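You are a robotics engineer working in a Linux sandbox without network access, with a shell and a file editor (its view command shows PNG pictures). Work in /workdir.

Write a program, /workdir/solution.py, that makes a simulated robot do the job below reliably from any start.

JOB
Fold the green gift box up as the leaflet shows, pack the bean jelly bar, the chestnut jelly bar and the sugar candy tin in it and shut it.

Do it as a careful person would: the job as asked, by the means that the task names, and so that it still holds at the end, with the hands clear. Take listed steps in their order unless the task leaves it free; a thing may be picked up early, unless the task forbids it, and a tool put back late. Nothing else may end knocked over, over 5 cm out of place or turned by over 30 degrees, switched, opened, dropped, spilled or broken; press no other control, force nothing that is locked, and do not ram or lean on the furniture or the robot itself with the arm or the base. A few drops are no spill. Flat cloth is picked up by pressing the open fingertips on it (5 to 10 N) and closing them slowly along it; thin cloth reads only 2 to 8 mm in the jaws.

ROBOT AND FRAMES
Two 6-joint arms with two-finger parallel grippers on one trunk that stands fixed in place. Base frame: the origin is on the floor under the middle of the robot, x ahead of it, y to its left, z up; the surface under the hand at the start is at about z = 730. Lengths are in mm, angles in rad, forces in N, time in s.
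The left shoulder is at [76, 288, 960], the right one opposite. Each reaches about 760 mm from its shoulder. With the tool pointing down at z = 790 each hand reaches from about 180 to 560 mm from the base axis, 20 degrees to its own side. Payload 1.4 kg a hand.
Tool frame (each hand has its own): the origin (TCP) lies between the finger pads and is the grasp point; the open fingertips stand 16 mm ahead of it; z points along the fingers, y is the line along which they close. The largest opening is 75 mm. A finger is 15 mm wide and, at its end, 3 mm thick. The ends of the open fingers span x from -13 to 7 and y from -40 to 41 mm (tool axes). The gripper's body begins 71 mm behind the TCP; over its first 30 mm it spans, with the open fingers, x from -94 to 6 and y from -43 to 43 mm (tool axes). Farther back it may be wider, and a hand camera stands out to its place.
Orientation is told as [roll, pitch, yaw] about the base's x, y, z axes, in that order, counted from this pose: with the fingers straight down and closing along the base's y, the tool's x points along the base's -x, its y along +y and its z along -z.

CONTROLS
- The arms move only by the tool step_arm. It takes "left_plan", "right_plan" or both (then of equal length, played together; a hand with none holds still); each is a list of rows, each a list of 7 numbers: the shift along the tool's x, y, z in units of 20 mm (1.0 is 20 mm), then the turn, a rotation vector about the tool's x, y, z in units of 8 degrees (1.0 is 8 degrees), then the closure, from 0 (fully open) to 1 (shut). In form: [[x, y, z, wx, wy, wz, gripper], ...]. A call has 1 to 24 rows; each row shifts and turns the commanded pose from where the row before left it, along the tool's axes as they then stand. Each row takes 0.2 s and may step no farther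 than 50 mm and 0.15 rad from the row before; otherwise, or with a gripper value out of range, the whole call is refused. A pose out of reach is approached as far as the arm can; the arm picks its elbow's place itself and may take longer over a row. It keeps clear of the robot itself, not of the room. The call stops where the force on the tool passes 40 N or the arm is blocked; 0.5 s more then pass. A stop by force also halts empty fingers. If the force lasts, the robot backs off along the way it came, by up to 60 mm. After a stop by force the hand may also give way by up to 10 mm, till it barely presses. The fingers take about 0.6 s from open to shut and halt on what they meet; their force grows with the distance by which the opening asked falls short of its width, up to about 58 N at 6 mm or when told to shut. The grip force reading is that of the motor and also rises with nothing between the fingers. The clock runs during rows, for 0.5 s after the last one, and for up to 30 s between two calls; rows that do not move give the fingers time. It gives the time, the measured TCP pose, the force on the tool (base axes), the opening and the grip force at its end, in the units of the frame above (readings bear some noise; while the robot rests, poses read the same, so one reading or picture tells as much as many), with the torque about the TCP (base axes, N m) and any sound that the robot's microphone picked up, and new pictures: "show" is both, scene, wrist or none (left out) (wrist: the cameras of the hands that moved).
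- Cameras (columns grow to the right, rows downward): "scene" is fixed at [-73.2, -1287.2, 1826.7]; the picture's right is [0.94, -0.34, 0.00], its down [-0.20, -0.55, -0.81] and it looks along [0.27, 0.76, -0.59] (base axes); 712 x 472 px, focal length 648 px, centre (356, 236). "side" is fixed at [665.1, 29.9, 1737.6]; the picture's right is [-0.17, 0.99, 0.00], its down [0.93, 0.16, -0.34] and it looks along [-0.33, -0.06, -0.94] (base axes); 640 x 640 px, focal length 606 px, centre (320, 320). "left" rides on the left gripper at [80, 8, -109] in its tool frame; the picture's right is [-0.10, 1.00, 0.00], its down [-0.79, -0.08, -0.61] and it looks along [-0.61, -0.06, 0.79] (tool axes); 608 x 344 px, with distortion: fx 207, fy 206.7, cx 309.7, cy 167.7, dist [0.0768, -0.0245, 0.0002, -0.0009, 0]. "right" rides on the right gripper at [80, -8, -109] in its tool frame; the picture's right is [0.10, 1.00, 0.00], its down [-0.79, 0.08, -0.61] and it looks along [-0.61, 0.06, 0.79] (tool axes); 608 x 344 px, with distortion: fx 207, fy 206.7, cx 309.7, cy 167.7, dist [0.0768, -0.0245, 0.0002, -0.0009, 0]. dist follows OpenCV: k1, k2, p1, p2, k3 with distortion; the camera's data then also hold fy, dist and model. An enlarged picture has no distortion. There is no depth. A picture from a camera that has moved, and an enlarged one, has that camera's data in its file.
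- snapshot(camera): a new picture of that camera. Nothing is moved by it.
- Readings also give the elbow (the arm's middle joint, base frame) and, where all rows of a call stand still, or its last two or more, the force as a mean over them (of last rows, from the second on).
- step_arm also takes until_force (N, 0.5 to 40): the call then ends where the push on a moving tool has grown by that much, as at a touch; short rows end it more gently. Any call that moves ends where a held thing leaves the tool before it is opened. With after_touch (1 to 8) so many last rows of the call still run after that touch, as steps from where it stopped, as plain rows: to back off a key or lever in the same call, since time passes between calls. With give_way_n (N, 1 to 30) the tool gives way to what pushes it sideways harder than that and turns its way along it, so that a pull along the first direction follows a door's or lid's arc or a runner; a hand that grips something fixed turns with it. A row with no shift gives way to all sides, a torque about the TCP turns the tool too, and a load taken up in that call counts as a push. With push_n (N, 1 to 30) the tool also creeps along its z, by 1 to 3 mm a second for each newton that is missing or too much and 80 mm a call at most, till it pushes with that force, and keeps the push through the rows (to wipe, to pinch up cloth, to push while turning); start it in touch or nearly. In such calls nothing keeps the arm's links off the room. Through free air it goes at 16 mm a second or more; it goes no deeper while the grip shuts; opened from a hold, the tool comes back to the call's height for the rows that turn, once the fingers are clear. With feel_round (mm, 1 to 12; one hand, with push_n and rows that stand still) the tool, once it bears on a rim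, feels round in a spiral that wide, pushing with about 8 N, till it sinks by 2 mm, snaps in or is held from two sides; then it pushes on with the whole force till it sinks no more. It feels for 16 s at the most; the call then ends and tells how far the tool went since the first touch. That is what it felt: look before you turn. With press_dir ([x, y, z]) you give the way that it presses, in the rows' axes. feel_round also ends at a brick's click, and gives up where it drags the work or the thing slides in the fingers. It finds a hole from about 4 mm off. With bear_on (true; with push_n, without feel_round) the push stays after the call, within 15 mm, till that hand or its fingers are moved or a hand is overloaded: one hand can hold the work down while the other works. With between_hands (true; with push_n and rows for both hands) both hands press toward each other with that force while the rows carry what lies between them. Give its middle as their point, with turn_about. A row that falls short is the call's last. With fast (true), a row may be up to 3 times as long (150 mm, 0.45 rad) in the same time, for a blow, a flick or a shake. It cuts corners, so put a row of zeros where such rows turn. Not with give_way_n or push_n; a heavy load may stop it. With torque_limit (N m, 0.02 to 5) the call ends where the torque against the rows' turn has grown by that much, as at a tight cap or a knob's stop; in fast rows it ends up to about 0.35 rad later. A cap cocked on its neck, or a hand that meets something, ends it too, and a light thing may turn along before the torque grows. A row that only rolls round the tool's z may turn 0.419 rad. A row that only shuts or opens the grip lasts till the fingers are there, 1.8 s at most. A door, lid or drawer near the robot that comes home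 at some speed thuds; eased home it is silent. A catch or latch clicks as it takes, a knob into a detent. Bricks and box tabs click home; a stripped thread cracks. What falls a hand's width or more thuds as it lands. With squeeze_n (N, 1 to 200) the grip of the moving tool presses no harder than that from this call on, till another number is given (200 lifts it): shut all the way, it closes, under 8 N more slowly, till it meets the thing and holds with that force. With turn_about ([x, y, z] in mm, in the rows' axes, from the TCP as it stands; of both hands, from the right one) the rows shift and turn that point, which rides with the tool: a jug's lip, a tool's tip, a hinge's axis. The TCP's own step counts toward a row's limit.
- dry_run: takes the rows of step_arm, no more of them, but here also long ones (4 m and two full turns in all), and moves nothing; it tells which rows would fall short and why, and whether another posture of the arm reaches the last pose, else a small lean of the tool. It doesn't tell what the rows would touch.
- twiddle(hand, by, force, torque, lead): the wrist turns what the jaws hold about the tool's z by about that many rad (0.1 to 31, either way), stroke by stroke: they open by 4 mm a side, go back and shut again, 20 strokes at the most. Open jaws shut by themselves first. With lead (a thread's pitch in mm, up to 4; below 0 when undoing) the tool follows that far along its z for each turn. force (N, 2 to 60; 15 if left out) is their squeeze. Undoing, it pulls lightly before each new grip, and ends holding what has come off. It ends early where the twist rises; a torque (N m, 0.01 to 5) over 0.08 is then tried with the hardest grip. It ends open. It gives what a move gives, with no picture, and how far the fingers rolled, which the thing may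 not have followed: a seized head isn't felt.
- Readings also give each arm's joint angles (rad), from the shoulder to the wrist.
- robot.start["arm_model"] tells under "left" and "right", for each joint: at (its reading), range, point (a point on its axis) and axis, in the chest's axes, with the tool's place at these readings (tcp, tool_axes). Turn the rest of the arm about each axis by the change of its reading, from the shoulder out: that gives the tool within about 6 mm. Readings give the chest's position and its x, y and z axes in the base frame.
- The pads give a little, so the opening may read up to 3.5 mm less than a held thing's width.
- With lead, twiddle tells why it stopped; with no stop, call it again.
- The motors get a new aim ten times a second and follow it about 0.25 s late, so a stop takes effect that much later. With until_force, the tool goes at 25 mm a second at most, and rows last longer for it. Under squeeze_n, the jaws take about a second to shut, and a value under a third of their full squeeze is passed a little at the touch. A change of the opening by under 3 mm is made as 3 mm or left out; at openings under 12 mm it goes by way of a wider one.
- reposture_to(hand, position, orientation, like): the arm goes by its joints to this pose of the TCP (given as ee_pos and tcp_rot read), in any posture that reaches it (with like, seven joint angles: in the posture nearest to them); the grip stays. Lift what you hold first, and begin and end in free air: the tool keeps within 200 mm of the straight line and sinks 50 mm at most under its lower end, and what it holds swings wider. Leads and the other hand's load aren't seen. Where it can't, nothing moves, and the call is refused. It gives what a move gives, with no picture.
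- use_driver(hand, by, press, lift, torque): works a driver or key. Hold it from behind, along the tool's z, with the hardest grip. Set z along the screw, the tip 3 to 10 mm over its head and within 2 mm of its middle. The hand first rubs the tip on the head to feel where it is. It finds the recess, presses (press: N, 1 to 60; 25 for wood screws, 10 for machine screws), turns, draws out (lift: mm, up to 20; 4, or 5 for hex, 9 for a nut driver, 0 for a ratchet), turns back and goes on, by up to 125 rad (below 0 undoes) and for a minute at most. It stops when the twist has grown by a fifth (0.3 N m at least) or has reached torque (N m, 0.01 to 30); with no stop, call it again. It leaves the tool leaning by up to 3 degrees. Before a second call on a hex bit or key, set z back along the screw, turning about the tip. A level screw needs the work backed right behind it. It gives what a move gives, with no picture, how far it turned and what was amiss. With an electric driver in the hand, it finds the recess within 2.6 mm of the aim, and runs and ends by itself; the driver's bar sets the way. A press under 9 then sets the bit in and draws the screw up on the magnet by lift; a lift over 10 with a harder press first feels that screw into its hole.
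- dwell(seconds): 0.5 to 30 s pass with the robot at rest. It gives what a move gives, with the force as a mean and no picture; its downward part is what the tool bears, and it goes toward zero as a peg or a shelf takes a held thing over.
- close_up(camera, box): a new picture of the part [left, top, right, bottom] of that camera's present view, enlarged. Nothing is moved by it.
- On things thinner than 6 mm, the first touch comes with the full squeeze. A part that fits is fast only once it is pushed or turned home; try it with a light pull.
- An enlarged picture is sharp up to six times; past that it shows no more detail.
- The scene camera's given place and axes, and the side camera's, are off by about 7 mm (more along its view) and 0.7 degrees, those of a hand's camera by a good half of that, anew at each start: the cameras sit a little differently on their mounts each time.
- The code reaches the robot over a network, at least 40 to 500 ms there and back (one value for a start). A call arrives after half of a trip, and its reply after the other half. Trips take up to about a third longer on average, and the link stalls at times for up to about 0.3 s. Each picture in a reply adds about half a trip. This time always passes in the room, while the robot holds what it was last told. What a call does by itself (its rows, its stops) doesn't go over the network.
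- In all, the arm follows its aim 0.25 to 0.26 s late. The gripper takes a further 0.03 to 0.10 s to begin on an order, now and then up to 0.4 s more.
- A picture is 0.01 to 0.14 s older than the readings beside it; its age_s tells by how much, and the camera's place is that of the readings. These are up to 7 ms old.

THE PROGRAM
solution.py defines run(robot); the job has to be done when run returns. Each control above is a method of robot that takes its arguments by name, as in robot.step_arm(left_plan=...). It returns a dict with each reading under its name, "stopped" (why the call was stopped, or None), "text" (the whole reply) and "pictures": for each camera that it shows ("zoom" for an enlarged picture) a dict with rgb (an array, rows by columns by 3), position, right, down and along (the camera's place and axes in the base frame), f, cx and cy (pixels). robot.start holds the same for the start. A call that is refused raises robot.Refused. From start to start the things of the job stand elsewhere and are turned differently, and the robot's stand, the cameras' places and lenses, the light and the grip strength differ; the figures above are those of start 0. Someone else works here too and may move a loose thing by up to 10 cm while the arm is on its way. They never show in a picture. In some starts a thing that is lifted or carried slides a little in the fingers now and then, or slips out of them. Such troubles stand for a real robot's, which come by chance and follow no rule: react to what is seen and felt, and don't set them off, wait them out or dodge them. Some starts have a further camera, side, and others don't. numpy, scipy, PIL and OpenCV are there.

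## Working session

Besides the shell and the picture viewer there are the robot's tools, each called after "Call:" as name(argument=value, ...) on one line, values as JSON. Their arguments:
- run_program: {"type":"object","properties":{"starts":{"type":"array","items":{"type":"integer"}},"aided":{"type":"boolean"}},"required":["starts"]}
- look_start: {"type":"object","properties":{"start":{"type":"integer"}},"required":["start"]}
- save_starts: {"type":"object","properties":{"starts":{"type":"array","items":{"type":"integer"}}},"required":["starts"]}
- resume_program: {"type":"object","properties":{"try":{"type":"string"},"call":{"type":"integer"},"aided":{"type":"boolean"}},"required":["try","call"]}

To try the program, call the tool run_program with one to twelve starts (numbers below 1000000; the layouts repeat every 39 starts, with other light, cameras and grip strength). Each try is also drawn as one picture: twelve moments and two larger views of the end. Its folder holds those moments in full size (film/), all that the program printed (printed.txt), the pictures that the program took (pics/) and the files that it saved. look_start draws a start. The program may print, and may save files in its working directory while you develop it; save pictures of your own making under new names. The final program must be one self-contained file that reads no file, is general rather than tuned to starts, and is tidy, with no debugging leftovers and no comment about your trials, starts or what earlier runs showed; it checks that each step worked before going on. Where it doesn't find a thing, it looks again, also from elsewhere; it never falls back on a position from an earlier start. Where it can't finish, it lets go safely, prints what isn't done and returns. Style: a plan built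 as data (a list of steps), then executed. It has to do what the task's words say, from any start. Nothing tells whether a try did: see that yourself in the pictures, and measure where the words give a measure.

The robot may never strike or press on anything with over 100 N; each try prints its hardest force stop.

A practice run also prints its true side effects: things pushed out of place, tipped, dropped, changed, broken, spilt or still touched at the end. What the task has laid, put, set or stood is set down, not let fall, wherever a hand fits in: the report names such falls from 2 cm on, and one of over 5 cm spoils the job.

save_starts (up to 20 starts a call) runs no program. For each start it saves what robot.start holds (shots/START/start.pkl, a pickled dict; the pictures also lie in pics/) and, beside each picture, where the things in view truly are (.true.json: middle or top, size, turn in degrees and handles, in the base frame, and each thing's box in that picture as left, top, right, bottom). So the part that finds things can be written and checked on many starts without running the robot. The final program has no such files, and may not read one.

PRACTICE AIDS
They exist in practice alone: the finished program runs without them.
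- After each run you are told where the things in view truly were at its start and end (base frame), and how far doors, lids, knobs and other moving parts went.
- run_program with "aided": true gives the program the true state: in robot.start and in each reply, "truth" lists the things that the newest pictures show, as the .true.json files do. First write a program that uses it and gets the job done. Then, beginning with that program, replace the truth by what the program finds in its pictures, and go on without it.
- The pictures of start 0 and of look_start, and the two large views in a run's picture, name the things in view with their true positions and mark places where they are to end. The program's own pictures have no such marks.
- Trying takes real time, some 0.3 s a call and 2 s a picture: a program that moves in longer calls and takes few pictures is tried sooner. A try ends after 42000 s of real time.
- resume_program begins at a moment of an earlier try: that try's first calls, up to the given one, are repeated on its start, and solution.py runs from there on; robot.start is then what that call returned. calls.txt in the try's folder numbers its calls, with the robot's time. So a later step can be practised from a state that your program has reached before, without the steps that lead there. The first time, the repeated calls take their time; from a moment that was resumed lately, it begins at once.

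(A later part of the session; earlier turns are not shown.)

```bash
cd /workdir; cat src/i_fold.py src/j_plan.py
```

```text
# ---------------------------------------------------------------- folding

# A line on the table in the bench frame, with the hand that works across it and how that hand is turned.
Line = namedtuple("Line", "hand point outward yaw tilt")
# A hand's path; steer, if given, yields it piece by piece, according to where the hand has got to.
Stroke = namedtuple("Stroke", "path speed hold steer", defaults=[0, None])


def underside(radius, fold):
    """A point under a flap that is folded so far, as out from its crease + up * 1j."""
    return (radius - 0.5j * CARD) * cis(fold) + 0.5j * CARD


def braced(pin, path):
    """The aims with which a pinning finger leans against the other hand's pushes."""
    return [pin._replace(force=pin.force - 0.55 * target.force * (1, 1, 0)) for target in path]


class Job(Packer):
    def bent(self, name, least):
        return self.folds[name] >= least

    def stationed(self, index, tolerance):
        """Whether the box lies at that station, to within so many mm and half as many degrees."""
        offset = inverse(self.stations[index]) @ self.box
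        return np.hypot(offset[0, 3] / 2, offset[1, 3]) < tolerance and abs(yaw_of(offset)) < tolerance / 2

    def overhangs(self, line, length):
        """Whether an edge so far out from the line juts out over the table's."""
        return carry(self.bench, vec(*line.point, 0) + length * vec(*line.outward, 0))[0] < self.front

    def liftable(self, line, name, length):
        """Whether a finger can get under that flap."""
        return self.bent(name, 6) or self.overhangs(line, length)

    def lid_lifted(self):
        """Whether a finger can get under the lid's flap."""
        return carry(panel_frames(frame(), self.folds)["lid flap"], (241, 0, 0))[2] > 8

    def place(self, index, wall):
        """Bring the box nearer to that station: by the wall if it stands, else by its face."""
        poses = between(level(self.box), self.stations[index])
        if self.bent("right side", 70):
            self.alone(wall.hand, self.handling(wall, [[pose @ inverse(poses[0]) for pose in poses]]))
        else:
            poses = poses[:len(poses) // 2 + 1] if len(poses) > 9 else poses
            self.slide(poses)
        self.note_box(poses[-1])

    def slide(self, poses):
        """With a fingertip of each hand on the flat blank, slide and turn it through these poses."""
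        paths = {}
        for hand, spot in zip(HANDS, slide_spots(poses, self.front)):
            places = np.array([carry(pose, spot) for pose in poses]) - (0, 0, TABLE)
            drags = 2.2 * unit(np.gradient(places, axis=0) + 1e-6)
            paths[hand] = [self.rig.eased(hand, aim(WORLD, place, 0, (-5, 18 * HANDS[hand]), 0, drag + (0, 0, -5)))
                           for place, drag in zip(places, drags)]
        self.travel(**{hand: raised(path[0], 12) for hand, path in paths.items()})
        self.move(40, **{hand: [path[0]._replace(force=-5 * UP)] for hand, path in paths.items()})
        goals = {hand: self.rig.reached(hand).place + path[-1].place - path[0].place for hand, path in paths.items()}
        self.move(60, **paths)
        lags = {hand: np.clip(goal - self.rig.reached(hand).place, -15, 15) * (1, 1, 0) for hand, goal in goals.items()}
        self.move(30, **{hand: [path[-1]._replace(place=path[-1].place + lags[hand])] for hand, path in paths.items()})
        self.move(40, **{hand: [path[-1]._replace(force=-5 * UP), raised(path[-1], 12)] for hand, path in paths.items()})

    def work(self, hand, strokes, spot, shapes=(), press=18, before=0):
        """Pin the card at spot with the other hand while this one makes its strokes, so many of them before the pin is set."""
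        rig, holder = self.rig, OTHER[hand]
        strokes = [stroke._replace(path=[rig.eased(hand, target) for target in stroke.path]) for stroke in strokes]
        keys = [target for stroke in strokes for target in stroke.path[::2] + stroke.path[-1:]][:24]
        arm = [rig.bulk(hand, target) for target in keys]
        card = [blank_cloud(*shape) for shape in [(self.box, self.folds), *shapes][before:]]
        card += [] if self.leaflet is None else [carry(self.leaflet, LEAFLET)]
        place = carry(self.bench, (*spot, CARD)[:3])
        press = min(press, SHOULDER_TORQUE / np.linalg.norm(place[:2] - SHOULDERS[holder]))
        lift = 35 if before else 14
        pins = rig.postures(holder, place, -press * UP, np.vstack(arm + [points - lift * UP for points in (arm[0], arm[-1])] + card))
        pin = next((pin for pin in pins if not rig.arms_meet({hand: keys, holder: [lifted(raised(pin, 0), lift)] + braced(pin, keys[1:])})), pins[0])
        touch, above = raised(pin, 0), lifted(raised(pin, 0), lift)
        self.travel(**{hand: strokes[0].path[0], holder: above})
        for k, (path, speed, hold, steer) in enumerate(strokes):
            if k == before:
                self.move(50, **{holder: [touch, pin]})
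            for piece in steer() if steer else [path]:
                counter = braced(pin, piece) if k >= before else [above] * len(piece)
                self.move(speed, **{hand: [rig.eased(hand, target) for target in piece], holder: counter})
            if hold:
                rig.wait(hold)
        self.move(50, **{holder: [touch, above]})

    def pad(self, line, place, lean, gap, force=0j, finger=1):
        """An aim for the outer (1) or inner (-1) finger pad; place and force are given as out from the line + up * 1j."""
        outward = vec(*line.outward, 0)
        side = finger * np.sign(rz(line.yaw)[:, 1] @ outward)
        return self.at(vec(*line.point, place.imag) + place.real * outward, line.yaw,
                       (lean * outward - line.tilt * rz(line.yaw)[:, 0])[:2], gap, force.real * outward + force.imag * UP, side)

    def heave(self, line, length, spot, angle, bite):
        """Pin a lying flap and lift the far edge of the blank by friction, so that the flap's crease takes a set."""
        jutting = self.overhangs(line, length)

        def pose(fold, inward, onward, clear=0.0):
            lean = 8 - 0.6 * fold
            force = complex(-inward, max(onward, 0) if jutting else onward) * cis(fold)
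            return self.pad(line, underside(length + clear, fold) - 7 * jutting * cis(90 - lean), lean, 64, force)

        load = 0.2 + 200 / length
        hinge = about(carry(self.bench, (*line.point, 0)), turn(self.bench[:3, :3] @ np.cross((*line.outward, 0), UP) * np.radians(angle)))
        self.work(line.hand, [
            Stroke([raised(pose(0, 0, 0, 6), 12), pose(0, 0, -3, 4), pose(0, bite + 1, -4), pose(0, bite, -3)], 40),
            Stroke([pose(fold, bite, load * min(1, fold / 13)) for fold in (0.3, 1, 3, *np.linspace(8, angle, 6))], 45),
            Stroke([pose(2 * angle / 3, bite, load), pose(angle / 3, bite, 0), pose(angle / 3, 0, 0), pose(angle / 3, 0, 0, 20)], 80),
        ], spot, [(hinge @ self.box, self.folds)])

    def alone(self, hand, strokes):
        """Make strokes with one hand while the other stays out of the way."""
        self.park(OTHER[hand])
        self.travel(**{hand: self.rig.eased(hand, strokes[0].path[0])})
        for path, speed, hold, _ in strokes:
            self.move(speed, **{hand: [self.rig.eased(hand, target) for target in path]})
            if hold:
                self.rig.wait(hold)

    def handling(self, wall, legs, follow=1.0):
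        """Strokes that pinch a standing wall, take it through each leg's motions and let go."""
        def pose(motion, gap, height=20):
            target = self.pad(wall, height * 1j, 0, gap, finger=0)
            return target._replace(place=carry(motion, target.place), axes=turn(follow * rotvec(motion[:3, :3])) @ target.axes)

        still, shut, last = frame(), CARD - 2.2, legs[-1][-1]
        return ([Stroke([pose(still, 44, 55), pose(still, 44), pose(still, shut)], 50, 0.5)]
                + [Stroke([pose(motion, shut) for motion in leg], 60, 0.5) for leg in legs]
                + [Stroke([pose(last, 30), pose(last, 30, 60)], 70)])

    def rock(self, wall, name, spot, angle, follow=0.7):
        """Tip the box by a standing wall over the crease of a flap that stays down, so that the crease takes a set."""
        pivot, axis = carry(self.box, PANELS[name][1]), -self.box[:3, :3] @ np.radians(PANELS[name][2])
        legs = [[about(pivot, turn(tip * axis)) for tip in tips] for tips in (np.linspace(0, angle, 6), np.linspace(angle, 5, 4))]
        self.work(wall.hand, self.handling(wall, legs, follow), spot, [(legs[0][-1] @ self.box, self.folds)], 14)

    def sweep(self, line, name, length, torque, spot, end, hold=0, scoop=15, gap=64):
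        """Put a finger, leaning by scoop, under a flap that stands off the table and fold the flap to end."""
        aloft = name == "lid flap" and self.folds[name] < 15
        start, overlap, floor = 18 if aloft else self.folds[name], max(13, length / 8), 3.5
        if self.overhangs(line, length):
            scoop, floor = 25, -12
        elif start < 11 and length < 50:
            end, hold = 52, 0  # with so little hold on the flap, it is only loosened further

        def pose(fold, clear=0.0, load=1.0, ground=floor):
            """The edge clings to the pad till the flap is steep; only then can the finger slide down on it."""
            lean = np.interp(fold, (20, 75), (scoop, 15))
            lever = np.interp(fold, (75 - lean, 90 - lean), (length, length - overlap))
            slant = cis(max(fold, 90 - lean))
            first, most = (min((underside(length, part).imag - ground) / slant.imag, overlap) for part in (start, fold))
            depth = min(most, np.interp(fold + scoop, (65, 90), (max(first, length / 8), overlap)))
            rise = min(80 - fold, lean + 5) if fold < 90 - lean else 90 - fold
            force = load * torque / (lever * cis(fold + rise).imag)
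            return self.pad(line, underside(length, fold) - depth * slant + clear, lean, gap, -force * cis(-rise))

        def miss(target):
            offset = self.bench[:3, :3].T @ (carry(self.rig.tool(line.hand), target.point) - target.place)
            return complex(offset[:2] @ line.outward, offset[2])

        def steer():
            ground = floor + 0.5 + (np.clip(miss(entry).imag, -3, 4) if grounded else 0)
            fold, load, folds = start, 0.9, np.arange(start, 181, 2)
            for _ in range(16):
                goal = min(end, fold + 20)
                yield [pose(part, 0, load, ground) for part in (fold + 3, (fold + goal) / 2, goal)]
                fold = min(folds, key=lambda part: abs(miss(pose(part, 0, 0, ground))))
                load = np.clip(load + (goal - fold) * min(length, 60) ** 2 / (1500 * torque), 0.2, 1.8)
                if fold > end - 4:
                    break

        back, away, entry = min(end, 100), scoop * 2 / 3, pose(start, 0 if aloft else 6, 0)
        grounded = floor > 0 and entry.place[2] < TABLE + 4
        self.work(line.hand, [
            Stroke([raised(pose(start, away + 2, 0), 14), raised(pose(start, away, 0), floor + 5), raised(entry, floor + 5),
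                    raised(entry, floor + 4), entry._replace(force=-2 * grounded * UP)], 40),
            Stroke([pose(fold) for fold in np.linspace(start, end, 20)], max(30, length / 3), hold, steer),
            Stroke([pose(fold, 0, load) for fold, load in zip(np.linspace(end, back, 4), (0.5, 0.4, 0.3, 0.2))]
                   + [pose(back - 25, 8, 0), raised(pose(back - 25, 12, 0), length + 15)], 60),
        ], spot, [(self.box, {**self.folds, "back wall": 0, name: fold}) for fold in (min(end, 90), end)], before=int(aloft))

    def tuck(self, hand, name, spot, end, hold=0):
        """Swing a standing ear inward, pushing low on it with the flat or the back of the shut fingers."""
        u, v = np.sign(PANELS[name][1][:2])
        upright = {**self.folds, PANELS[name][0]: 86}

        def pose(most, fold, clear=0.0, force=1.1):
            T = inverse(self.bench) @ panel_frames(self.box, {**upright, name: fold})[name]
            outward = unit(vec(*-T[:2, 2], 0))
            yaw = -u * np.clip(v * (fold - 90), 0, most)
            back, flat = rz(yaw).T[:2]
            place = carry(T, (u * 94, v * 94, 0)) + outward * (7 * abs(outward @ back) + 3.5 * abs(outward @ flat) + clear)
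            return self.at(place, yaw, (3 * outward + 12 * (outward @ flat) * flat)[:2], 0, -force * outward)

        start = self.folds[name]
        most = max((65, 55, 45, 35), key=lambda most: min(1.5, *(self.rig.room(hand, pose(most, fold)) for fold in (start, end))))
        self.work(hand, [
            Stroke([pose(most, start - 15, 12, 0)] + [pose(most, fold) for fold in np.linspace(start, end, 17)], 40, hold),
            Stroke([pose(most, end - 20, 0, 0.7), pose(most, 100, 0, 0), pose(most, 80, 4, 0), raised(pose(most, 80, 6, 0), 60)], 60),
        ], spot, [(self.box, {**self.folds, name: end})], 14)

    def roll(self, line, spot):
        """Raise the front wall, bend the inner wall over it with one finger and pinch it home against the other."""
        wall, bend = self.folds["front wall"], self.folds["wall top"] + self.folds["inner wall"]

        def pose(wall, bend, push, clear=0.0):
            way, top = wall + bend, underside(40.9, wall)
            lean = np.interp(way, (60, 130, 180, 210), (35, 20, 18, 0))
            edge = 40.9 * cis(wall) + 6.9 * cis(wall + min(0.8 * bend, 90)) + underside(39.4, way)
            tip = edge - min(13, edge.imag - 3) * cis(max(way, 101 - lean)) + np.interp(way, (120, 180), (3, 0)) + clear
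            gap = np.interp(bend, (0, 30, 80, 120), (-6, 10, 6, 0)) + (top - tip).real / cis(lean).real
            force = push * cis(90 + max(way, 90))
            return self.pad(line, tip, lean, max(gap, 0), complex(min(force.real, 0), force.imag), -1)

        def astride(gap, outer=CARD / 2, force=0j):
            return self.pad(line, outer - gap + 9j, 0, gap, force, -1)

        over = [(90, 12, 2.5), (90, 26, 4.5), (90, 45, 5.2), (90, 60, 5.6), (90, 75, 6), (90, 90, 7)]
        down = [(86, 75, 3.5), (88, 90, 6), (88, 100, 7), (89, 115, 7.5), (90, 130, 8.5)]
        if bend < 45:
            passes = [[(fold, bend, 1) for fold in np.linspace(wall + 12, 90, 8)] + [stage for stage in over if stage[1] > bend],
                      [(86, 70, 2), (80, 50, 0)]]
        else:
            down = [stage for stage in down if stage[1] >= min(bend + 15, 130)]
            passes = [np.linspace((wall, bend, 0.5), (down[0][0], down[0][1] - 10, 4), 6)]
        paths = [[pose(*stage) for stage in stages] for stages in (*passes, down)]
        paths[0][:0] = pose(wall, bend, 0, 12), pose(wall, bend, 0)
        paths[-1] += astride(28, force=-8j), astride(24, force=-2j)
        self.rig.clicks = 0
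        self.work(line.hand, list(map(Stroke, paths, (40, 30, 25))), spot,
                  [(self.box, {**self.folds, "front wall": 90, "wall top": top, "inner wall": 0}) for top in (45, 90)])
        self.park(OTHER[line.hand])
        self.move(20, **{line.hand: [astride(6, -0.5)] * 8 + [astride(26, 6.5)]})
        self.seat(line, False)

    def seat(self, line, afresh=True):
        """Pinch the rolled wall while the other hand presses on its crown, then open the pinch: the tabs click home."""
        rig, hand, presser = self.rig, line.hand, OTHER[line.hand]
        pinch, wide = (self.pad(line._replace(point=(45, line.point[1])), outer - gap + 14j, 0, gap, 0j, -1)
                       for gap, outer in ((6, -0.5), (26, 6.5)))
        place = carry(self.bench, (np.clip(self.front + 24 - self.bench[0, 3], -62, -25), 56, 46))
        force = min(20, SHOULDER_TORQUE / np.linalg.norm(place[:2] - SHOULDERS[presser]))
        presses = rig.postures(presser, place, -force * UP, np.vstack([rig.bulk(hand, target) for target in (pinch, raised(wide, 56))]))
        press = next((press for press in presses if not rig.arms_meet({hand: [pinch] * 2, presser: [raised(press, 58), press]})), presses[0])
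        if afresh:
            self.park(presser)
            self.travel(**{hand: raised(wide, 56)})
        self.move(40, **{hand: [wide, pinch, pinch]})
        if rig.gap(hand) < 7:
            raise Halted("the rolled wall is not in the jaws")
        self.travel(**{presser: raised(press, 58)})
        for _ in range(4):
            self.move(40, {"squeeze_n": 6}, **{hand: [pinch] * 3})
            self.move(40, **{presser: [raised(press, 0), press, press]})
            self.move(40, **{hand: [pinch._replace(force=-10 * UP)] * 4})
            self.move(40, {"squeeze_n": 200}, **{hand: [pinch, wide]})
            if rig.clicks:
                break
            self.move(40, **{presser: [raised(press, 52)]})
        self.move(60, **{hand: [raised(wide, 60)], presser: [raised(press, 60)]})
        if rig.clicks:
            press = self.at((max(-30, self.front + 30 - self.bench[0, 3]), 52, 45), 0, (0, 0), 0, (0, 0, -22))
            self.alone(hand, [Stroke([raised(press, 58), raised(press, 0), press], 40, 8),
                              Stroke([raised(press, 0), raised(press, 60)], 60)])

    def rolled(self):
        return self.folds["front wall"] > 70 and self.folds["wall top"] + self.folds["inner wall"] > 135

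    def shut(self, line):
        """Lower the lid with one finger while the next backs the box; the other hand pins the box, then tucks the flap in."""
        hand, helper = line.hand, OTHER[line.hand]
        wall, lid, flap = (self.folds[name] for name in ("back wall", "lid", "lid flap"))

        def on_lid(wall, lid, push, clear=0.0):
            way = wall + lid
            overlap, slant = np.interp(way, (50, 80, 135), (16, 20, 48.7)), cis(max(way, 68))
            tip = 40.8 * cis(wall) + underside(108.7, way) - overlap * slant + np.interp(way, (120, 155), (3, 0))
            return self.pad(line, tip + clear, 37, 68, push * slant * cis(108), -1)

        def astride(lid, push, backing=0.0):
            target = self.pad(line, 2.3 + 30j, 34 - 0.9 * (lid - 66), 68, complex(-backing, -push))
            return through(target, self.pad(line, -57 + 30j, 0, 0).place)

        def on_flap(lid, fold, push, clear=0.0):
            way = 90 + lid + fold
            tip = 40.8j + 108.7 * cis(90 + lid) + underside(21, way) - (clear + 1.5) * cis(way + 90)
            return self.pad(line, tip, -52, 0, push * cis(way + 95), 0)

        def pin(push=0.0):
            return self.pad(line, -114.5 + 45j, -42, 0, push + 0.7 - 15j, 0)

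        swing = ([on_lid(wall, lid, 0, 20)] + [on_lid(fold, lid + 5, 1.3) for fold in np.linspace(wall, 90, 7)]
                 + [on_lid(90, fold, 3.2) for fold in np.linspace(lid + 12, 63, 9)])
        self.travel(**{hand: swing[0], helper: raised(pin(), 58)})
        self.move(30, **{helper: [raised(pin(), 0), pin()]})
        self.move(55, **{hand: swing, helper: [pin(np.linalg.norm(target.force[:2])) for target in swing]})
        aside = [raised(pin(), 47), self.pad(line, -144 + 52j, -52, 0, 0j, 0), self.pad(line, -142 + 90j, -52, 0, 0j, 0), on_flap(62, flap, 0, 6)]
        self.move(40, **{hand: [astride(62, 1.6)] * 4, helper: aside})
        tuck = [[(62, flap, 0.6), (62, flap + 8, 1.5), (62, 80, 2.7), (62, 92, 3.8)], [(62, 102, 4.2), (63, 110, 4.4)], [(69, 108, 4.2), (76, 104, 4)]]
        for part in tuck:
            targets = [on_flap(*stage) for stage in part]
            self.move(15, **{helper: targets, hand: [astride(stage[0], np.interp(stage[0], (62, 69), (0.8, 3.5)), 0.85 * np.linalg.norm(target.force[:2]))
                                                     for stage, target in zip(part, targets)]})
        self.move(20, **{helper: [on_flap(76, 95, 0), on_flap(74, 80, 0, 25)], hand: [astride(79, 5)] * 2})
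        self.move(20, **{hand: [astride(85, 7), astride(90, 12)]})
        self.rig.wait(10)
        self.move(20, **{hand: [astride(90, 6), astride(90, 3), astride(90, 0), astride(78, 0)]})
        self.move(40, **{hand: [self.pad(line, 8 + 75j, 20, 68)]})

    def is_shut(self):
        return self.folds["back wall"] + self.folds["lid"] > 172


# ---------------------------------------------------------------- the plan
# In the bench frame the box's left side is the far one, its right side the near one, and the lid lies to the right.

# After its action the box is measured from above that y, with guesses at how the folds have changed.
# A step that is not vital is passed over once its tries are spent.
Step = namedtuple("Step", "title done action y guesses tries vital", defaults=[None, (), 4, True])

FAR_SIDE = (Line("left", (81.5, 25), (1, 0), -90, 15), "left side", 41.2)
NEAR_SIDE = (Line("right", (-81.5, -25), (-1, 0), 90, 20), "right side", 41.2)
FAR_WING = (Line("right", (77, -170), (1, 0), 90, 15), "left lid wing", 33)
NEAR_WING = (Line("left", (-77, -156), (-1, 0), -90, 20), "right lid wing", 33)
FLAP = (Line("right", (28, -208.7), (0, -1), 0, 0), "lid flap", 32.6)
BACK_WALL = (Line("right", (15, -59.2), (0, -1), 0, 0), "back wall", 149.5)
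FRONT_WALL = Line("left", (0, 59.1), (0, 1), 0, 0)
HANDLE = Line("left", (-82, 20), (-1, 0), -90, 15)


def anywhere(name, low, high):
    return [{name: angle} for angle in range(low, high + 1, 4)]


ROLLED = [{"front wall": wall, "wall top": bend / 2, "inner wall": bend / 2}
          for wall, bend in [(90, 180), (90, 160), *product(range(10, 91, 10), range(0, 141, 20))]]
RAISED = [{"back wall": wall, "lid": lid} for wall, lid in product(range(0, 57, 4), range(0, 37, 6))]
CLOSED = [{"back wall": wall, "lid": lid} for wall, lid in product(range(90, 29, -6), range(90, -1, -10))]
FIND_SWEETS = [Step(f"find the {name}", call("knows", name), call("seek", name)) for name in SWEETS]


def tidy(station):
    return FIND_SWEETS + [Step(f"set the {name} aside", call("lies_ready", name, station), call("set_aside", name, station),
                               tries=5, vital=False) for name in SWEETS]


def lay(station, tolerance):
    return Step("lay the box within reach", call("stationed", station, tolerance), call("place", station, HANDLE),
                -45, tries=7, vital=False)


def loosen(flap, action, y):
    return Step(f"loosen the {flap[1]}", call("liftable", *flap), action, y, anywhere(flap[1], 0, 24))


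def fold(name, least, action, y):
    guesses = anywhere(name, -20 * ("ear" in name), 116)
    if "side" in name:
        guesses = [{**guess, name.replace("side", "front ear"): ear, name.replace("side", "back ear"): ear}
                   for guess in guesses for ear in (0, -10, -20, 88)]
    return Step(f"fold the {name}", call("bent", name, least), action, y, guesses)


def ears(end, least, hand, spot, angle):
    return [fold(f"{side} {end} ear", least, call("tuck", hand, f"{side} {end} ear", spot, angle, 6), 0) for side in HANDS]


def touch_up(*steps):
    return [step._replace(tries=2, vital=False) for step in steps]


# A back ear that stands open lies over the back wall and keeps it down.
CLOSE_EARS = touch_up(*ears("back", 83, "left", (0, -170), 160))

# Each stage is a list of steps; the first of them that is not done is the next to be taken.
PLAN = [
    [Step("find the box", call("surveyed"), call("survey"))],
    [*tidy(0), lay(0, 8)],
    [*tidy(0), lay(0, 14),
     loosen(FAR_SIDE, call("heave", Line("right", (81.5, -12), (-1, 0), 90, 20), 204.2, (110, 12), 42, 7), 0),
     loosen(NEAR_SIDE, call("heave", Line("left", (-81.5, 12), (1, 0), -90, 3), 203.2, (-110, -12), 42, 4), 0),
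     fold("left side", 80, call("sweep", *FAR_SIDE, 135, (0, -25), 148, 8), 0),
     fold("right side", 80, call("sweep", *NEAR_SIDE, 135, (0, 25), 148, 8), 0)],
    [*tidy(0), lay(0, 14), *ears("front", 72, "left", (0, -80), 148), *ears("back", 72, "right", (0, 85), 157)],
    [*tidy(0), lay(0, 14),
     Step("loosen the front wall", call("bent", "front wall", 5),
          call("rock", Line("right", (-82, -19), (-1, 0), 90, 30), "front wall", (-10, 76), 46), 0, anywhere("front wall", 0, 32)),
     *touch_up(fold("left side", 82, call("sweep", *FAR_SIDE, 55, (0, -35), 100), 0),
               fold("right side", 82, call("sweep", *NEAR_SIDE, 55, (0, 35), 100), 0)),
     Step("roll the front wall in", call("rolled"), call("roll", FRONT_WALL, (0, -45)), 0, ROLLED),
     Step("seat the tabs", call("seated"), call("seat", FRONT_WALL), 0, ROLLED)],
    [*tidy(1), lay(1, 6)],
    [*tidy(1), lay(1, 14),
     loosen(FAR_WING, call("heave", Line("left", (77, -156), (-1, 0), -90, 25), 187, (99, -182), 46, 6), -90),
     loosen(NEAR_WING, call("rock", Line("left", (53, -55.8), (0, 1), 0, 0), "right lid wing", (-100, -172), 48, 1), -90),
     fold("left lid wing", 88, call("sweep", *FAR_WING, 110, (-30, -125), 156, 8), -90),
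     fold("right lid wing", 88, call("sweep", *NEAR_WING, 110, (15, -194), 152, 8), -90)],
    [*tidy(1), lay(1, 14), *CLOSE_EARS,
     Step("loosen the back wall", call("lid_lifted"),
          call("rock", Line("left", (-82, 18), (-1, 0), -90, 30), "back wall", (-5, -75), 48), -90, RAISED),
     fold("lid flap", 52, call("sweep", *FLAP, 115, (-22, -152), 119, 3, 55, 40), -90)],
    [*tidy(2), lay(2, 14),
     fold("back wall", 25, call("sweep", *BACK_WALL, 200, (-10, 10), 86, 3, 45, 35), 0)._replace(guesses=RAISED)],
    [*FIND_SWEETS, lay(2, 22),
     *(Step(f"pack the {name}", call("packed", name), call("pack", name), 0, tries=7) for name in SWEETS)],
    [Step("shut the box", call("is_shut"), call("shut", Line("right", (0, -59.2), (0, -1), 0, 0)), 0, CLOSED)],
]


def take(job, step):
    """Act, then measure the result; a move that is cut short ends with the hands taken away."""
    for action in [step.action] + [call("watch", step.y, step.guesses)] * (step.y is not None):
        try:
            action(job)
        except Halted:
            job.let_go()


def complete(job, stage):
    """Work through a stage; returns the step that could not be done, if there is one."""
    tries = Counter()
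    while True:
        step = next((step for step in stage if (step.vital or tries[step.title] < step.tries) and not step.done(job)), None)
        if step is None or tries[step.title] == step.tries:
            return step
        tries[step.title] += 1
        take(job, step)


def run(robot):
    job = Job(robot)
    failed = next(filter(None, (complete(job, stage) for stage in PLAN)), None)
    job.let_go()
    print(f"Not done: could not {failed.title}, nor do what follows." if failed else "The box is folded, packed and shut.")
```

```bash
cd /workdir; cat src/g_bench.py src/f_rig.py
```

```text
# ---------------------------------------------------------------- the workplace

OTHER = {"left": "right", "right": "left"}
PARKED = ((340, 270, 190), 0, (5, 20))
OVERVIEW = [((300, 190, 170), 0, (28, 0)), PARKED]
LOOKOUTS = [((400, 70, 175), -20, (0, 0)), ((400, 400, 175), 20, (0, 0)), ((480, 220, 175), -75, (-12, 0)),
            ((300, 400, 175), 0, (25, 0)), *OVERVIEW, ((330, -30, 175), -30, (15, 0)), ((520, 330, 175), 0, (-25, 0))]
SURVEY = [((0, 100, 130), 0, (15, 10)), ((-20, 70, 100), -75, (0, -5)),
          ((20, -10, 90), -15, (-20, 30)), ((-10, 50, 100), 55, (5, 25))]


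def patch(us, vs):
    return corners(np.linspace(*us, 40), np.linspace(*vs, 40), [0])


# A place where the box is worked on. Its x is given against that of the table's front edge, so that the flaps on the
# near side lie either well on the table or well over its edge. The fingers need the area of the table, the hands
# need the room; to find it in front of the leaflet, the place may go back, go right and turn by the leeway.
Station = namedtuple("Station", "fronts xs y yaw area room leeway")
STATIONS = [
    Station((256, 275, 276, 290, 325, 380), (386, 405, 376, 386, 392, 430), 76, -76, patch((-190, 115), (-158, 158)),
            vec((80, 120, 0), (-20, 246, 100), (-51, 247, 105), (-111, 212, 88), (-142, 184, 85)), (35, 130, 0)),
    Station((262, 275, 276, 292, 350, 380), (418, 431, 403, 418, 418, 445), 92, -103,
            np.vstack([patch((-100, 215), (-142, 142)), patch((215, 322), (-10, 72))]),
            vec((12, 148, 98), (-60, 85, 0)), (35, 100, 0)),
    Station((262, 275, 276, 292, 350, 380), (418, 431, 403, 418, 418, 445), 92, -103, patch((-100, 250), (-115, 115)),
            vec((-60, 85, 0), (-184, 136, 106), (-250, 136, 117)), (40, 60, 24)),
]


def sided(hand, base, place, yaw, lean):
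    """An aim with open jaws, written for the left hand and mirrored for the right one."""
    s = HANDS[hand]
    return aim(base, vec(*place) * (1, s, 1), s * yaw, (lean[0], s * lean[1]), JAWS)


class Workplace:
    """What is known of the table and the things on it, and the moves that find it out."""

    def __init__(self, robot):
        self.rig = Rig(robot)
        self.box, self.folds, self.sweets = None, dict(FLAT), {}
        self.front = self.right = self.leaflet = None
        self.stations, self.in_sight = [], False

    @property
    def bench(self):
        """The working frame: under the middle of the floor panel, x toward the left side, y toward the front wall."""
        return level(self.box) @ frame(R=rz(90))

    def at(self, *place_and_posture):
        return aim(self.bench, *place_and_posture)

    def move(self, speed, options=None, **paths):
        self.rig.move(paths, speed, **(options or {}))

    def headroom(self):
        return max(75, blank_cloud(frame(), self.folds)[:, 2].max() + 30)

    def travel(self, **targets):
        """Go up, across above the card and down to the targets, swinging as wide as keeps the hands apart."""
        def route(width):
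            paths = {}
            for hand, target in targets.items():
                start, end = (raised(via, self.headroom()) for via in (self.rig.aims[hand], target))
                wide = [via._replace(place=blend(start, end, t).place + (0, width * HANDS[hand], 0))
                        for via, t in ((start, 0.1), (end, 0.9))] if width else [blend(start, end, 0.5)]
                paths[hand] = [self.rig.eased(hand, via) for via in (start, *wide, end, target)]
            return self.rig.clearance(paths), paths

        routes = []
        for width in (0, 30, 60, 100, 150):
            routes.append(route(width))
            if routes[-1][0] > 14:
                break
        self.move(160, **best(routes)[1])
        for hand in targets:
            self.rig.anchor(hand)

    def park(self, *hands):
        targets = {hand: sided(hand, WORLD, *PARKED) for hand in hands}
        away = {hand: target for hand, target in targets.items() if not np.allclose(target.place, self.rig.aims[hand].place)}
        if away:
            self.travel(**away)

    def let_go(self):
        """Open the jaws a little and take both hands straight up and away."""
        for _ in range(3):
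            self.rig.aims = {hand: self.rig.reached(hand) for hand in HANDS}
            loose = {hand: target._replace(gap=min(JAWS, target.gap + 10)) for hand, target in self.rig.aims.items()}
            try:
                self.move(50, {"squeeze_n": 200}, **{hand: [target, self.rig.eased(hand, raised(target, 70))]
                                                     for hand, target in loose.items()})
                return self.park(*HANDS)
            except Halted:
                continue

    def survey(self):
        """Find the flat blank, use it as a target to learn where the hands truly are, and map the table."""
        rig, views = self.rig, []
        for lookout in OVERVIEW:
            self.travel(**{hand: sided(hand, WORLD, *lookout) for hand in HANDS})
            views += [rig.view(hand, 10) for hand in HANDS]
        sightings = list(filter(None, (sight_blank(view, search_blank(view)) for view in views)))
        seen = [level(view.camera @ inverse(relative)) for view, relative, _ in sightings[:1]]
        middle = frame(np.clip(carry(seen[0] if seen else WORLD, (30, 0, 0)), (370, -70, TABLE), (430, 70, TABLE)))
        for hand in HANDS:
            for lookout in SURVEY:
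                self.move(160, **{hand: [rig.eased(hand, sided(hand, middle, *lookout))]})
                view = rig.view(hand, 10)
                views.append(view)
                sightings += filter(None, [sight_blank(view, seen) or sight_blank(view, search_blank(view))])
            self.park(hand)
        if min(sum(view.hand == hand for view, _, _ in sightings) for hand in HANDS) < 4:
            return
        view, relative, _ = sightings[0]
        box, _ = calibrate(rig.arms, sightings, level(view.camera @ inverse(relative)), [])
        groups = [[view for view in views if view.hand == hand] for hand in HANDS]
        for _ in range(2):
            marks = [(group[0], finger_marks(rig.arms[group[0].hand], group)) for group in groups]
            box, misfit = calibrate(rig.arms, sightings, box, marks)
        rig.aims = {hand: rig.reached(hand) for hand in HANDS}
        if misfit.max() < 12:
            for view in views:
                view.camera = rig.arms[view.hand].tool(view.joints) @ rig.arms[view.hand].mount()
            self.box, self.in_sight = box, True
            self.notice(views)
            self.front, self.right = find_table(views)
            self.leaflet = find_leaflet([view for group in groups for view in group[:3]], box)
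            self.stations = [self.settled(station) for station in STATIONS]

    def surveyed(self):
        return self.box is not None

    def settled(self, station):
        """The box's pose at a station, drawn back from the leaflet as far as it takes."""
        def merit(back, right, twist):
            pose = on_table(np.interp(self.front, station.fronts, station.xs) - back, station.y - right, station.yaw + twist)
            return min(leaflet_gap(self.leaflet, carry(pose, station.room)), 16) - (back + right + twist) / 15, pose

        return best(merit(*shift) for shift in product(*(np.linspace(0, limit, 9) for limit in station.leeway)))[1]

    def ground(self, place):
        """How high over the table a thing lies at that place: on the card or beside it."""
        return CARD * (np.linalg.norm(blank_cloud(level(self.box), self.folds) - place, axis=1).min() < 5)

    def notice(self, views, nearby=None):
        """Note the sweets that these views show in new places; the one that is nearby is seen well enough for any change."""
        for name, sweet in SWEETS.items():
            pose = find_sweet(views, sweet, self.ground)
            if pose is not None and (name == nearby or not self.knows(name) or np.linalg.norm((pose - self.sweets[name])[:2, 3]) > 15):
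                self.sweets[name] = pose

    def note_box(self, box):
        """Note that the box has gone there, with the sweets that lie on it."""
        motion, self.box = level(box) @ inverse(level(self.box)), box
        self.sweets.update({name: motion @ pose for name, pose in self.sweets.items() if pose[2, 3] > TABLE + CARD / 2})

    def look(self, hands, guesses=()):
        """Measure the box anew from these hands; guesses are the ways in which its folds may have changed."""
        views = [self.rig.view(hand) for hand in hands]
        fit = track_blank(views, self.box, self.folds, guesses, SEATED if self.seated() else ())
        self.in_sight = trusted(fit)
        if self.in_sight:
            self.note_box(fit.box)
            self.folds = fit.folds
            if self.seated():
                self.folds.update(SEATED)
        self.notice(views)

    def seated(self):
        """Whether the inner wall's tabs were heard to click home and still hold the front wall up."""
        return self.rig.clicks > 0 and self.folds["front wall"] > 78

    def tour(self):
        """Take the hands in turn to each place that overlooks a part of the table."""
        for lookout, hand in product(LOOKOUTS, HANDS):
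            target = self.rig.eased(hand, sided(hand, WORLD, *lookout))
            if leaflet_gap(self.leaflet, self.rig.bulk(hand, target)) > 25:
                self.park(OTHER[hand])
                self.travel(**{hand: target})
                yield hand

    def watch(self, y=0.0, guesses=()):
        """Lift both hands over that part of the box and measure it; look round for it if it is not there."""
        base = frame(np.clip(carry(self.bench, (0, y, 0)), (350, -70, TABLE), (425, 100, TABLE)))
        height = max(155, self.headroom() + 25)
        self.travel(**{hand: sided(hand, base, (-15 * HANDS[hand], 85, height), 0, (10, 14)) for hand in HANDS})
        self.look(HANDS, guesses)
        lookouts = self.tour()
        while not self.in_sight and (hand := next(lookouts, None)):
            self.look([hand], guesses)

    def seek(self, name):
        """Look round the table till that sweet shows."""
        for hand in self.tour():
            self.notice([self.rig.view(hand)])
            if name in self.sweets:
                break

    def knows(self, name):
        return name in self.sweets


# ---------------------------------------------------------------- moving and looking

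class Halted(Exception):
    """A move was cut short."""


# A place for a point of the tool, with the tool's axes, the jaws' gap and the force to push with.
Aim = namedtuple("Aim", "place axes gap force point")


def aim(base, place, yaw=0.0, lean=(0, 0), gap=0.0, force=(0, 0, 0), finger=0):
    """An aim given in the frame base; lean tips the wrist toward its x and y, finger picks a pad by its side."""
    axes = turn(np.radians([-lean[1], lean[0], 0])) @ rz(yaw) @ DOWN
    return Aim(carry(base, place), base[:3, :3] @ axes, gap, base[:3, :3] @ vec(*force), TIP + (0, finger * gap / 2, 0))


def tool_frame(target):
    return frame(target.place - target.axes @ target.point, target.axes)


def blend(a, b, t):
    mixed = Aim(*(x + (y - x) * t for x, y in zip(a, b)))
    angles = [Rotation.from_matrix(target.axes @ DOWN).as_euler("XYZ") for target in (a, b)]
    return mixed._replace(axes=Rotation.from_euler("XYZ", angles[0] + (angles[1] - angles[0]) * t).as_matrix() @ DOWN)


def raised(target, height):
    """The same aim without its push, at least that high over the table."""
    return target._replace(place=vec(*target.place[:2], max(target.place[2], TABLE + height)), force=np.zeros(3))


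def lifted(target, height):
    return target._replace(place=target.place + height * UP)


def moved(motion, target):
    return target._replace(place=carry(motion, target.place), axes=motion[:3, :3] @ target.axes)


def through(target, place):
    """The same pose, with its force acting through another place."""
    return target._replace(place=place, point=target.point + (place - target.place) @ target.axes)


def row(step, gap):
    return np.r_[step[:3, 3] / 20, np.degrees(rotvec(step[:3, :3])) / 8, np.clip(1 - gap / JAWS, 0, 1)].tolist()


WORLD = frame((0, 0, TABLE))


class Rig:
    """The robot, moved by where its hands truly are."""

    def __init__(self, robot):
        self.robot, self.reply = robot, robot.start
        self.arms = {hand: Arm(hand, robot.start) for hand in HANDS}
        self.aims = {hand: self.reached(hand) for hand in HANDS}
        self.clicks = 0

    def joints(self, hand):
        return backward(hand, read_frame(self.reply, hand))

    def tool(self, hand):
        return self.arms[hand].tool(self.joints(hand))

    def gap(self, hand):
        return float(np.clip(self.reply[hand + "_grip_width"], 0, JAWS))

    def reached(self, hand):
        T = self.tool(hand)
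        return Aim(carry(T, TIP), T[:3, :3], self.gap(hand), np.zeros(3), TIP)

    def eased(self, hand, target):
        """The target, leaned as little as it takes to bring it within the arm's reach."""
        leans = [(0, 0)] + [(size * x, size * y) for size in range(5, 41, 5) for x, y in ((-1, 0), (0, 1), (0, -1), (1, 0))]
        options = (target._replace(axes=turn(np.radians([-y, x, 0])) @ target.axes) for x, y in leans)
        return next((option for option in options if self.room(hand, option) > 1), target)

    def room(self, hand, target):
        return self.arms[hand].room(tool_frame(target), target.force, target.point)

    def motors(self, hand, target):
        return self.arms[hand].motors(tool_frame(target), target.force, target.point)

    def bulk(self, hand, target):
        """The room that an arm takes up at that aim, but for the fingertips."""
        points = hand_cloud(round(target.gap))
        return np.vstack([carry(tool_frame(target), points[points[:, 2] < -10]), arm_cloud(hand, self.motors(hand, target))])

    def clearance(self, paths):
        """How near the arms come to each other between the first and the last but one of these aims."""
        nearest = 30
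        for stage, t in product(range(len(next(iter(paths.values()))) - 2), np.linspace(0.15, 0.85, 6)):
            left, right = (self.bulk(hand, blend(*paths[hand][stage:stage + 2], t) if hand in paths else self.aims[hand]) for hand in HANDS)
            nearest = min(nearest, cKDTree(left).query(right, distance_upper_bound=30)[0].min())
        return round(nearest)

    def postures(self, hand, place, force, obstacles):
        """The easy ways for the shut fingers to press on a place while the hand keeps clear of the obstacles, easiest first."""
        tree = cKDTree(obstacles)

        def merit(yaw, lean):
            target = aim(frame(), place, yaw, lean, 0, force)
            target = target._replace(point=TIP - (6, 2, 0) * np.tanh(8 * target.axes[2]))  # the tips' lowest corner
            points = self.bulk(hand, target)
            clear = min(tree.query(points, distance_upper_bound=25)[0].min(), points[:, 2].min() - TABLE, 25)
            return min(clear - 10, 3 * self.room(hand, target)) + clear / 5 - np.hypot(*lean) / 8 - abs(yaw) / 40, target

        s = HANDS[hand]
        choices = product(s * np.arange(-90, 61, 30), product((-20, -10, 0, 10), s * np.arange(0, 41, 10)))
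        options = sorted((merit(*choice) for choice in choices), key=lambda option: -option[0])
        return [target for score, target in options if score > options[0][0] - 18]

    def arms_meet(self, paths):
        """Whether the robot would halt short of these aims to keep its arms apart."""
        plans = {}
        for hand, path in paths.items():
            poses = [self.arms[hand].command] + [forward(hand, self.motors(hand, target)) for target in path]
            plans[hand + "_plan"] = [row(inverse(a) @ b, JAWS) for a, b in zip(poses, poses[1:])]
        try:
            return "other arm" in self.robot.dry_run(**plans)["text"]
        except self.robot.Refused:
            return False

    def row_count(self, hand, a, b, speed):
        swing = np.abs(backward(hand, tool_frame(b)) - backward(hand, tool_frame(a)))
        seconds = max(np.linalg.norm(b.place - a.place) / speed,
                      np.linalg.norm(rotvec(a.axes.T @ b.axes)) / 0.6, swing[5] / 0.6, swing[:3].max() / 0.7,
                      np.linalg.norm(b.force - a.force) / 15, abs(b.gap - a.gap) / (2 * speed))
        return max(1, int(np.ceil(seconds / 0.2)))

    def rows(self, hand, targets):
        arm, rows, before = self.arms[hand], [], self.motors(hand, self.aims[hand])
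        for target in targets:
            q = self.motors(hand, target)
            arm.heading = np.clip(arm.heading + (q - before) / FRICTION, -1, 1)
            step = inverse(arm.command) @ forward(hand, q + FRICTION * arm.heading)
            step = frame(capped(step[:3, 3], 49), turn(capped(rotvec(step[:3, :3]), 0.148)))
            rows.append(row(step, target.gap))
            arm.command, before = arm.command @ step, q
        return rows

    def move(self, paths, speed=120.0, carrying=False, **options):
        """Take each hand through its aims, together; neither card that slides out of the jaws nor one jolt ends the move."""
        tracks = {hand: [] for hand in paths}
        for stage in zip(*paths.values()):
            starts = [tracks[hand][-1] if tracks[hand] else self.aims[hand] for hand in paths]
            count = max(self.row_count(*leg, speed) for leg in zip(paths, starts, stage))
            for hand, a, b in zip(paths, starts, stage):
                tracks[hand] += [blend(a, b, (k + 1) / count) for k in range(count)]
        length, done, restarts = len(next(iter(tracks.values()))), 0, 0
        while done < length:
            count = int(np.ceil((length - done) / np.ceil((length - done) / 21)))
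            stop = self.play({hand: track[done:done + count] for hand, track in tracks.items()}, options)
            if stop:
                restarts += 1 if "held thing" in stop else 3 if "passed its limit" in stop else 9
                if carrying or restarts > 5:
                    raise Halted(stop)
                count = int(np.clip(int(re.search(r"row (\d+)", stop)[1]) - 2, 0, count - 1))
                self.aims.update({hand: track[done + count] for hand, track in tracks.items()})
            done += count

    def play(self, tracks, options):
        """Send one call's worth of aims; returns why it was cut short, if it was."""
        plans = {}
        for hand, track in tracks.items():
            targets = [blend(self.aims[hand], track[0], 0.35)] + track
            targets[-1:] = [blend(targets[-2], targets[-1], t) for t in (0.6, 0.9, 1)]
            plans[hand + "_plan"] = self.rows(hand, targets)
            self.aims[hand] = targets[-1]
        try:
            self.reply = self.robot.step_arm(**plans, **options)
        except self.robot.Refused as refusal:
            self.reply = {**self.reply, "text": "", "stopped": str(refusal)}
        self.clicks += "click" in self.reply["text"]
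        short = sum(float(mm) + 100 * float(rad) for mm, rad in re.findall(r"short by ([\d.]+) mm and ([\d.]+) rad", self.reply["text"]))
        stop = self.reply["stopped"] or ("a pose was out of reach" if short > 25 else None)
        for hand in tracks:
            self.arms[hand].adrift |= bool(stop or short)
            if stop:
                self.arms[hand].command = read_frame(self.reply, hand)
        return stop

    def anchor(self, hand):
        """In free air, make the robot's own command equal to the one that is kept here."""
        arm = self.arms[hand]
        if arm.adrift:
            angles = Rotation.from_matrix(arm.command[:3, :3] @ DOWN).as_euler("xyz")
            try:
                self.reply = self.robot.reposture_to(hand=hand, position=arm.command[:3, 3].tolist(),
                                                     orientation=angles.tolist(), like=self.reply[hand + "_joint angles"])
                arm.adrift = False
            except self.robot.Refused:
                pass

    def wait(self, seconds):
        self.reply = self.robot.dwell(seconds=seconds)
        self.clicks += "click" in self.reply["text"]

    def view(self, hand, margin=3):
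        """A picture from that hand's camera, with the hands masked."""
        arm = self.arms[hand]
        view = View(self.robot.snapshot(camera=hand)["pictures"][hand])
        view.hand, view.joints = hand, backward(hand, view.camera @ inverse(arm.read_mount))
        view.camera = arm.tool(view.joints) @ arm.mount()
        for other in HANDS:
            own = other == hand
            pieces = hand_pieces(self.gap(other)) + ([] if own else [corners((-20, 100), (-22, 22), (-150, -95))])
            for piece in pieces:
                view.hide(carry(arm.tool(view.joints) if own else self.tool(other), piece), margin if own else 2 * margin)
        if self.aims[hand].force.any():
            view.doubt = 3 * view.doubt
        return view
```

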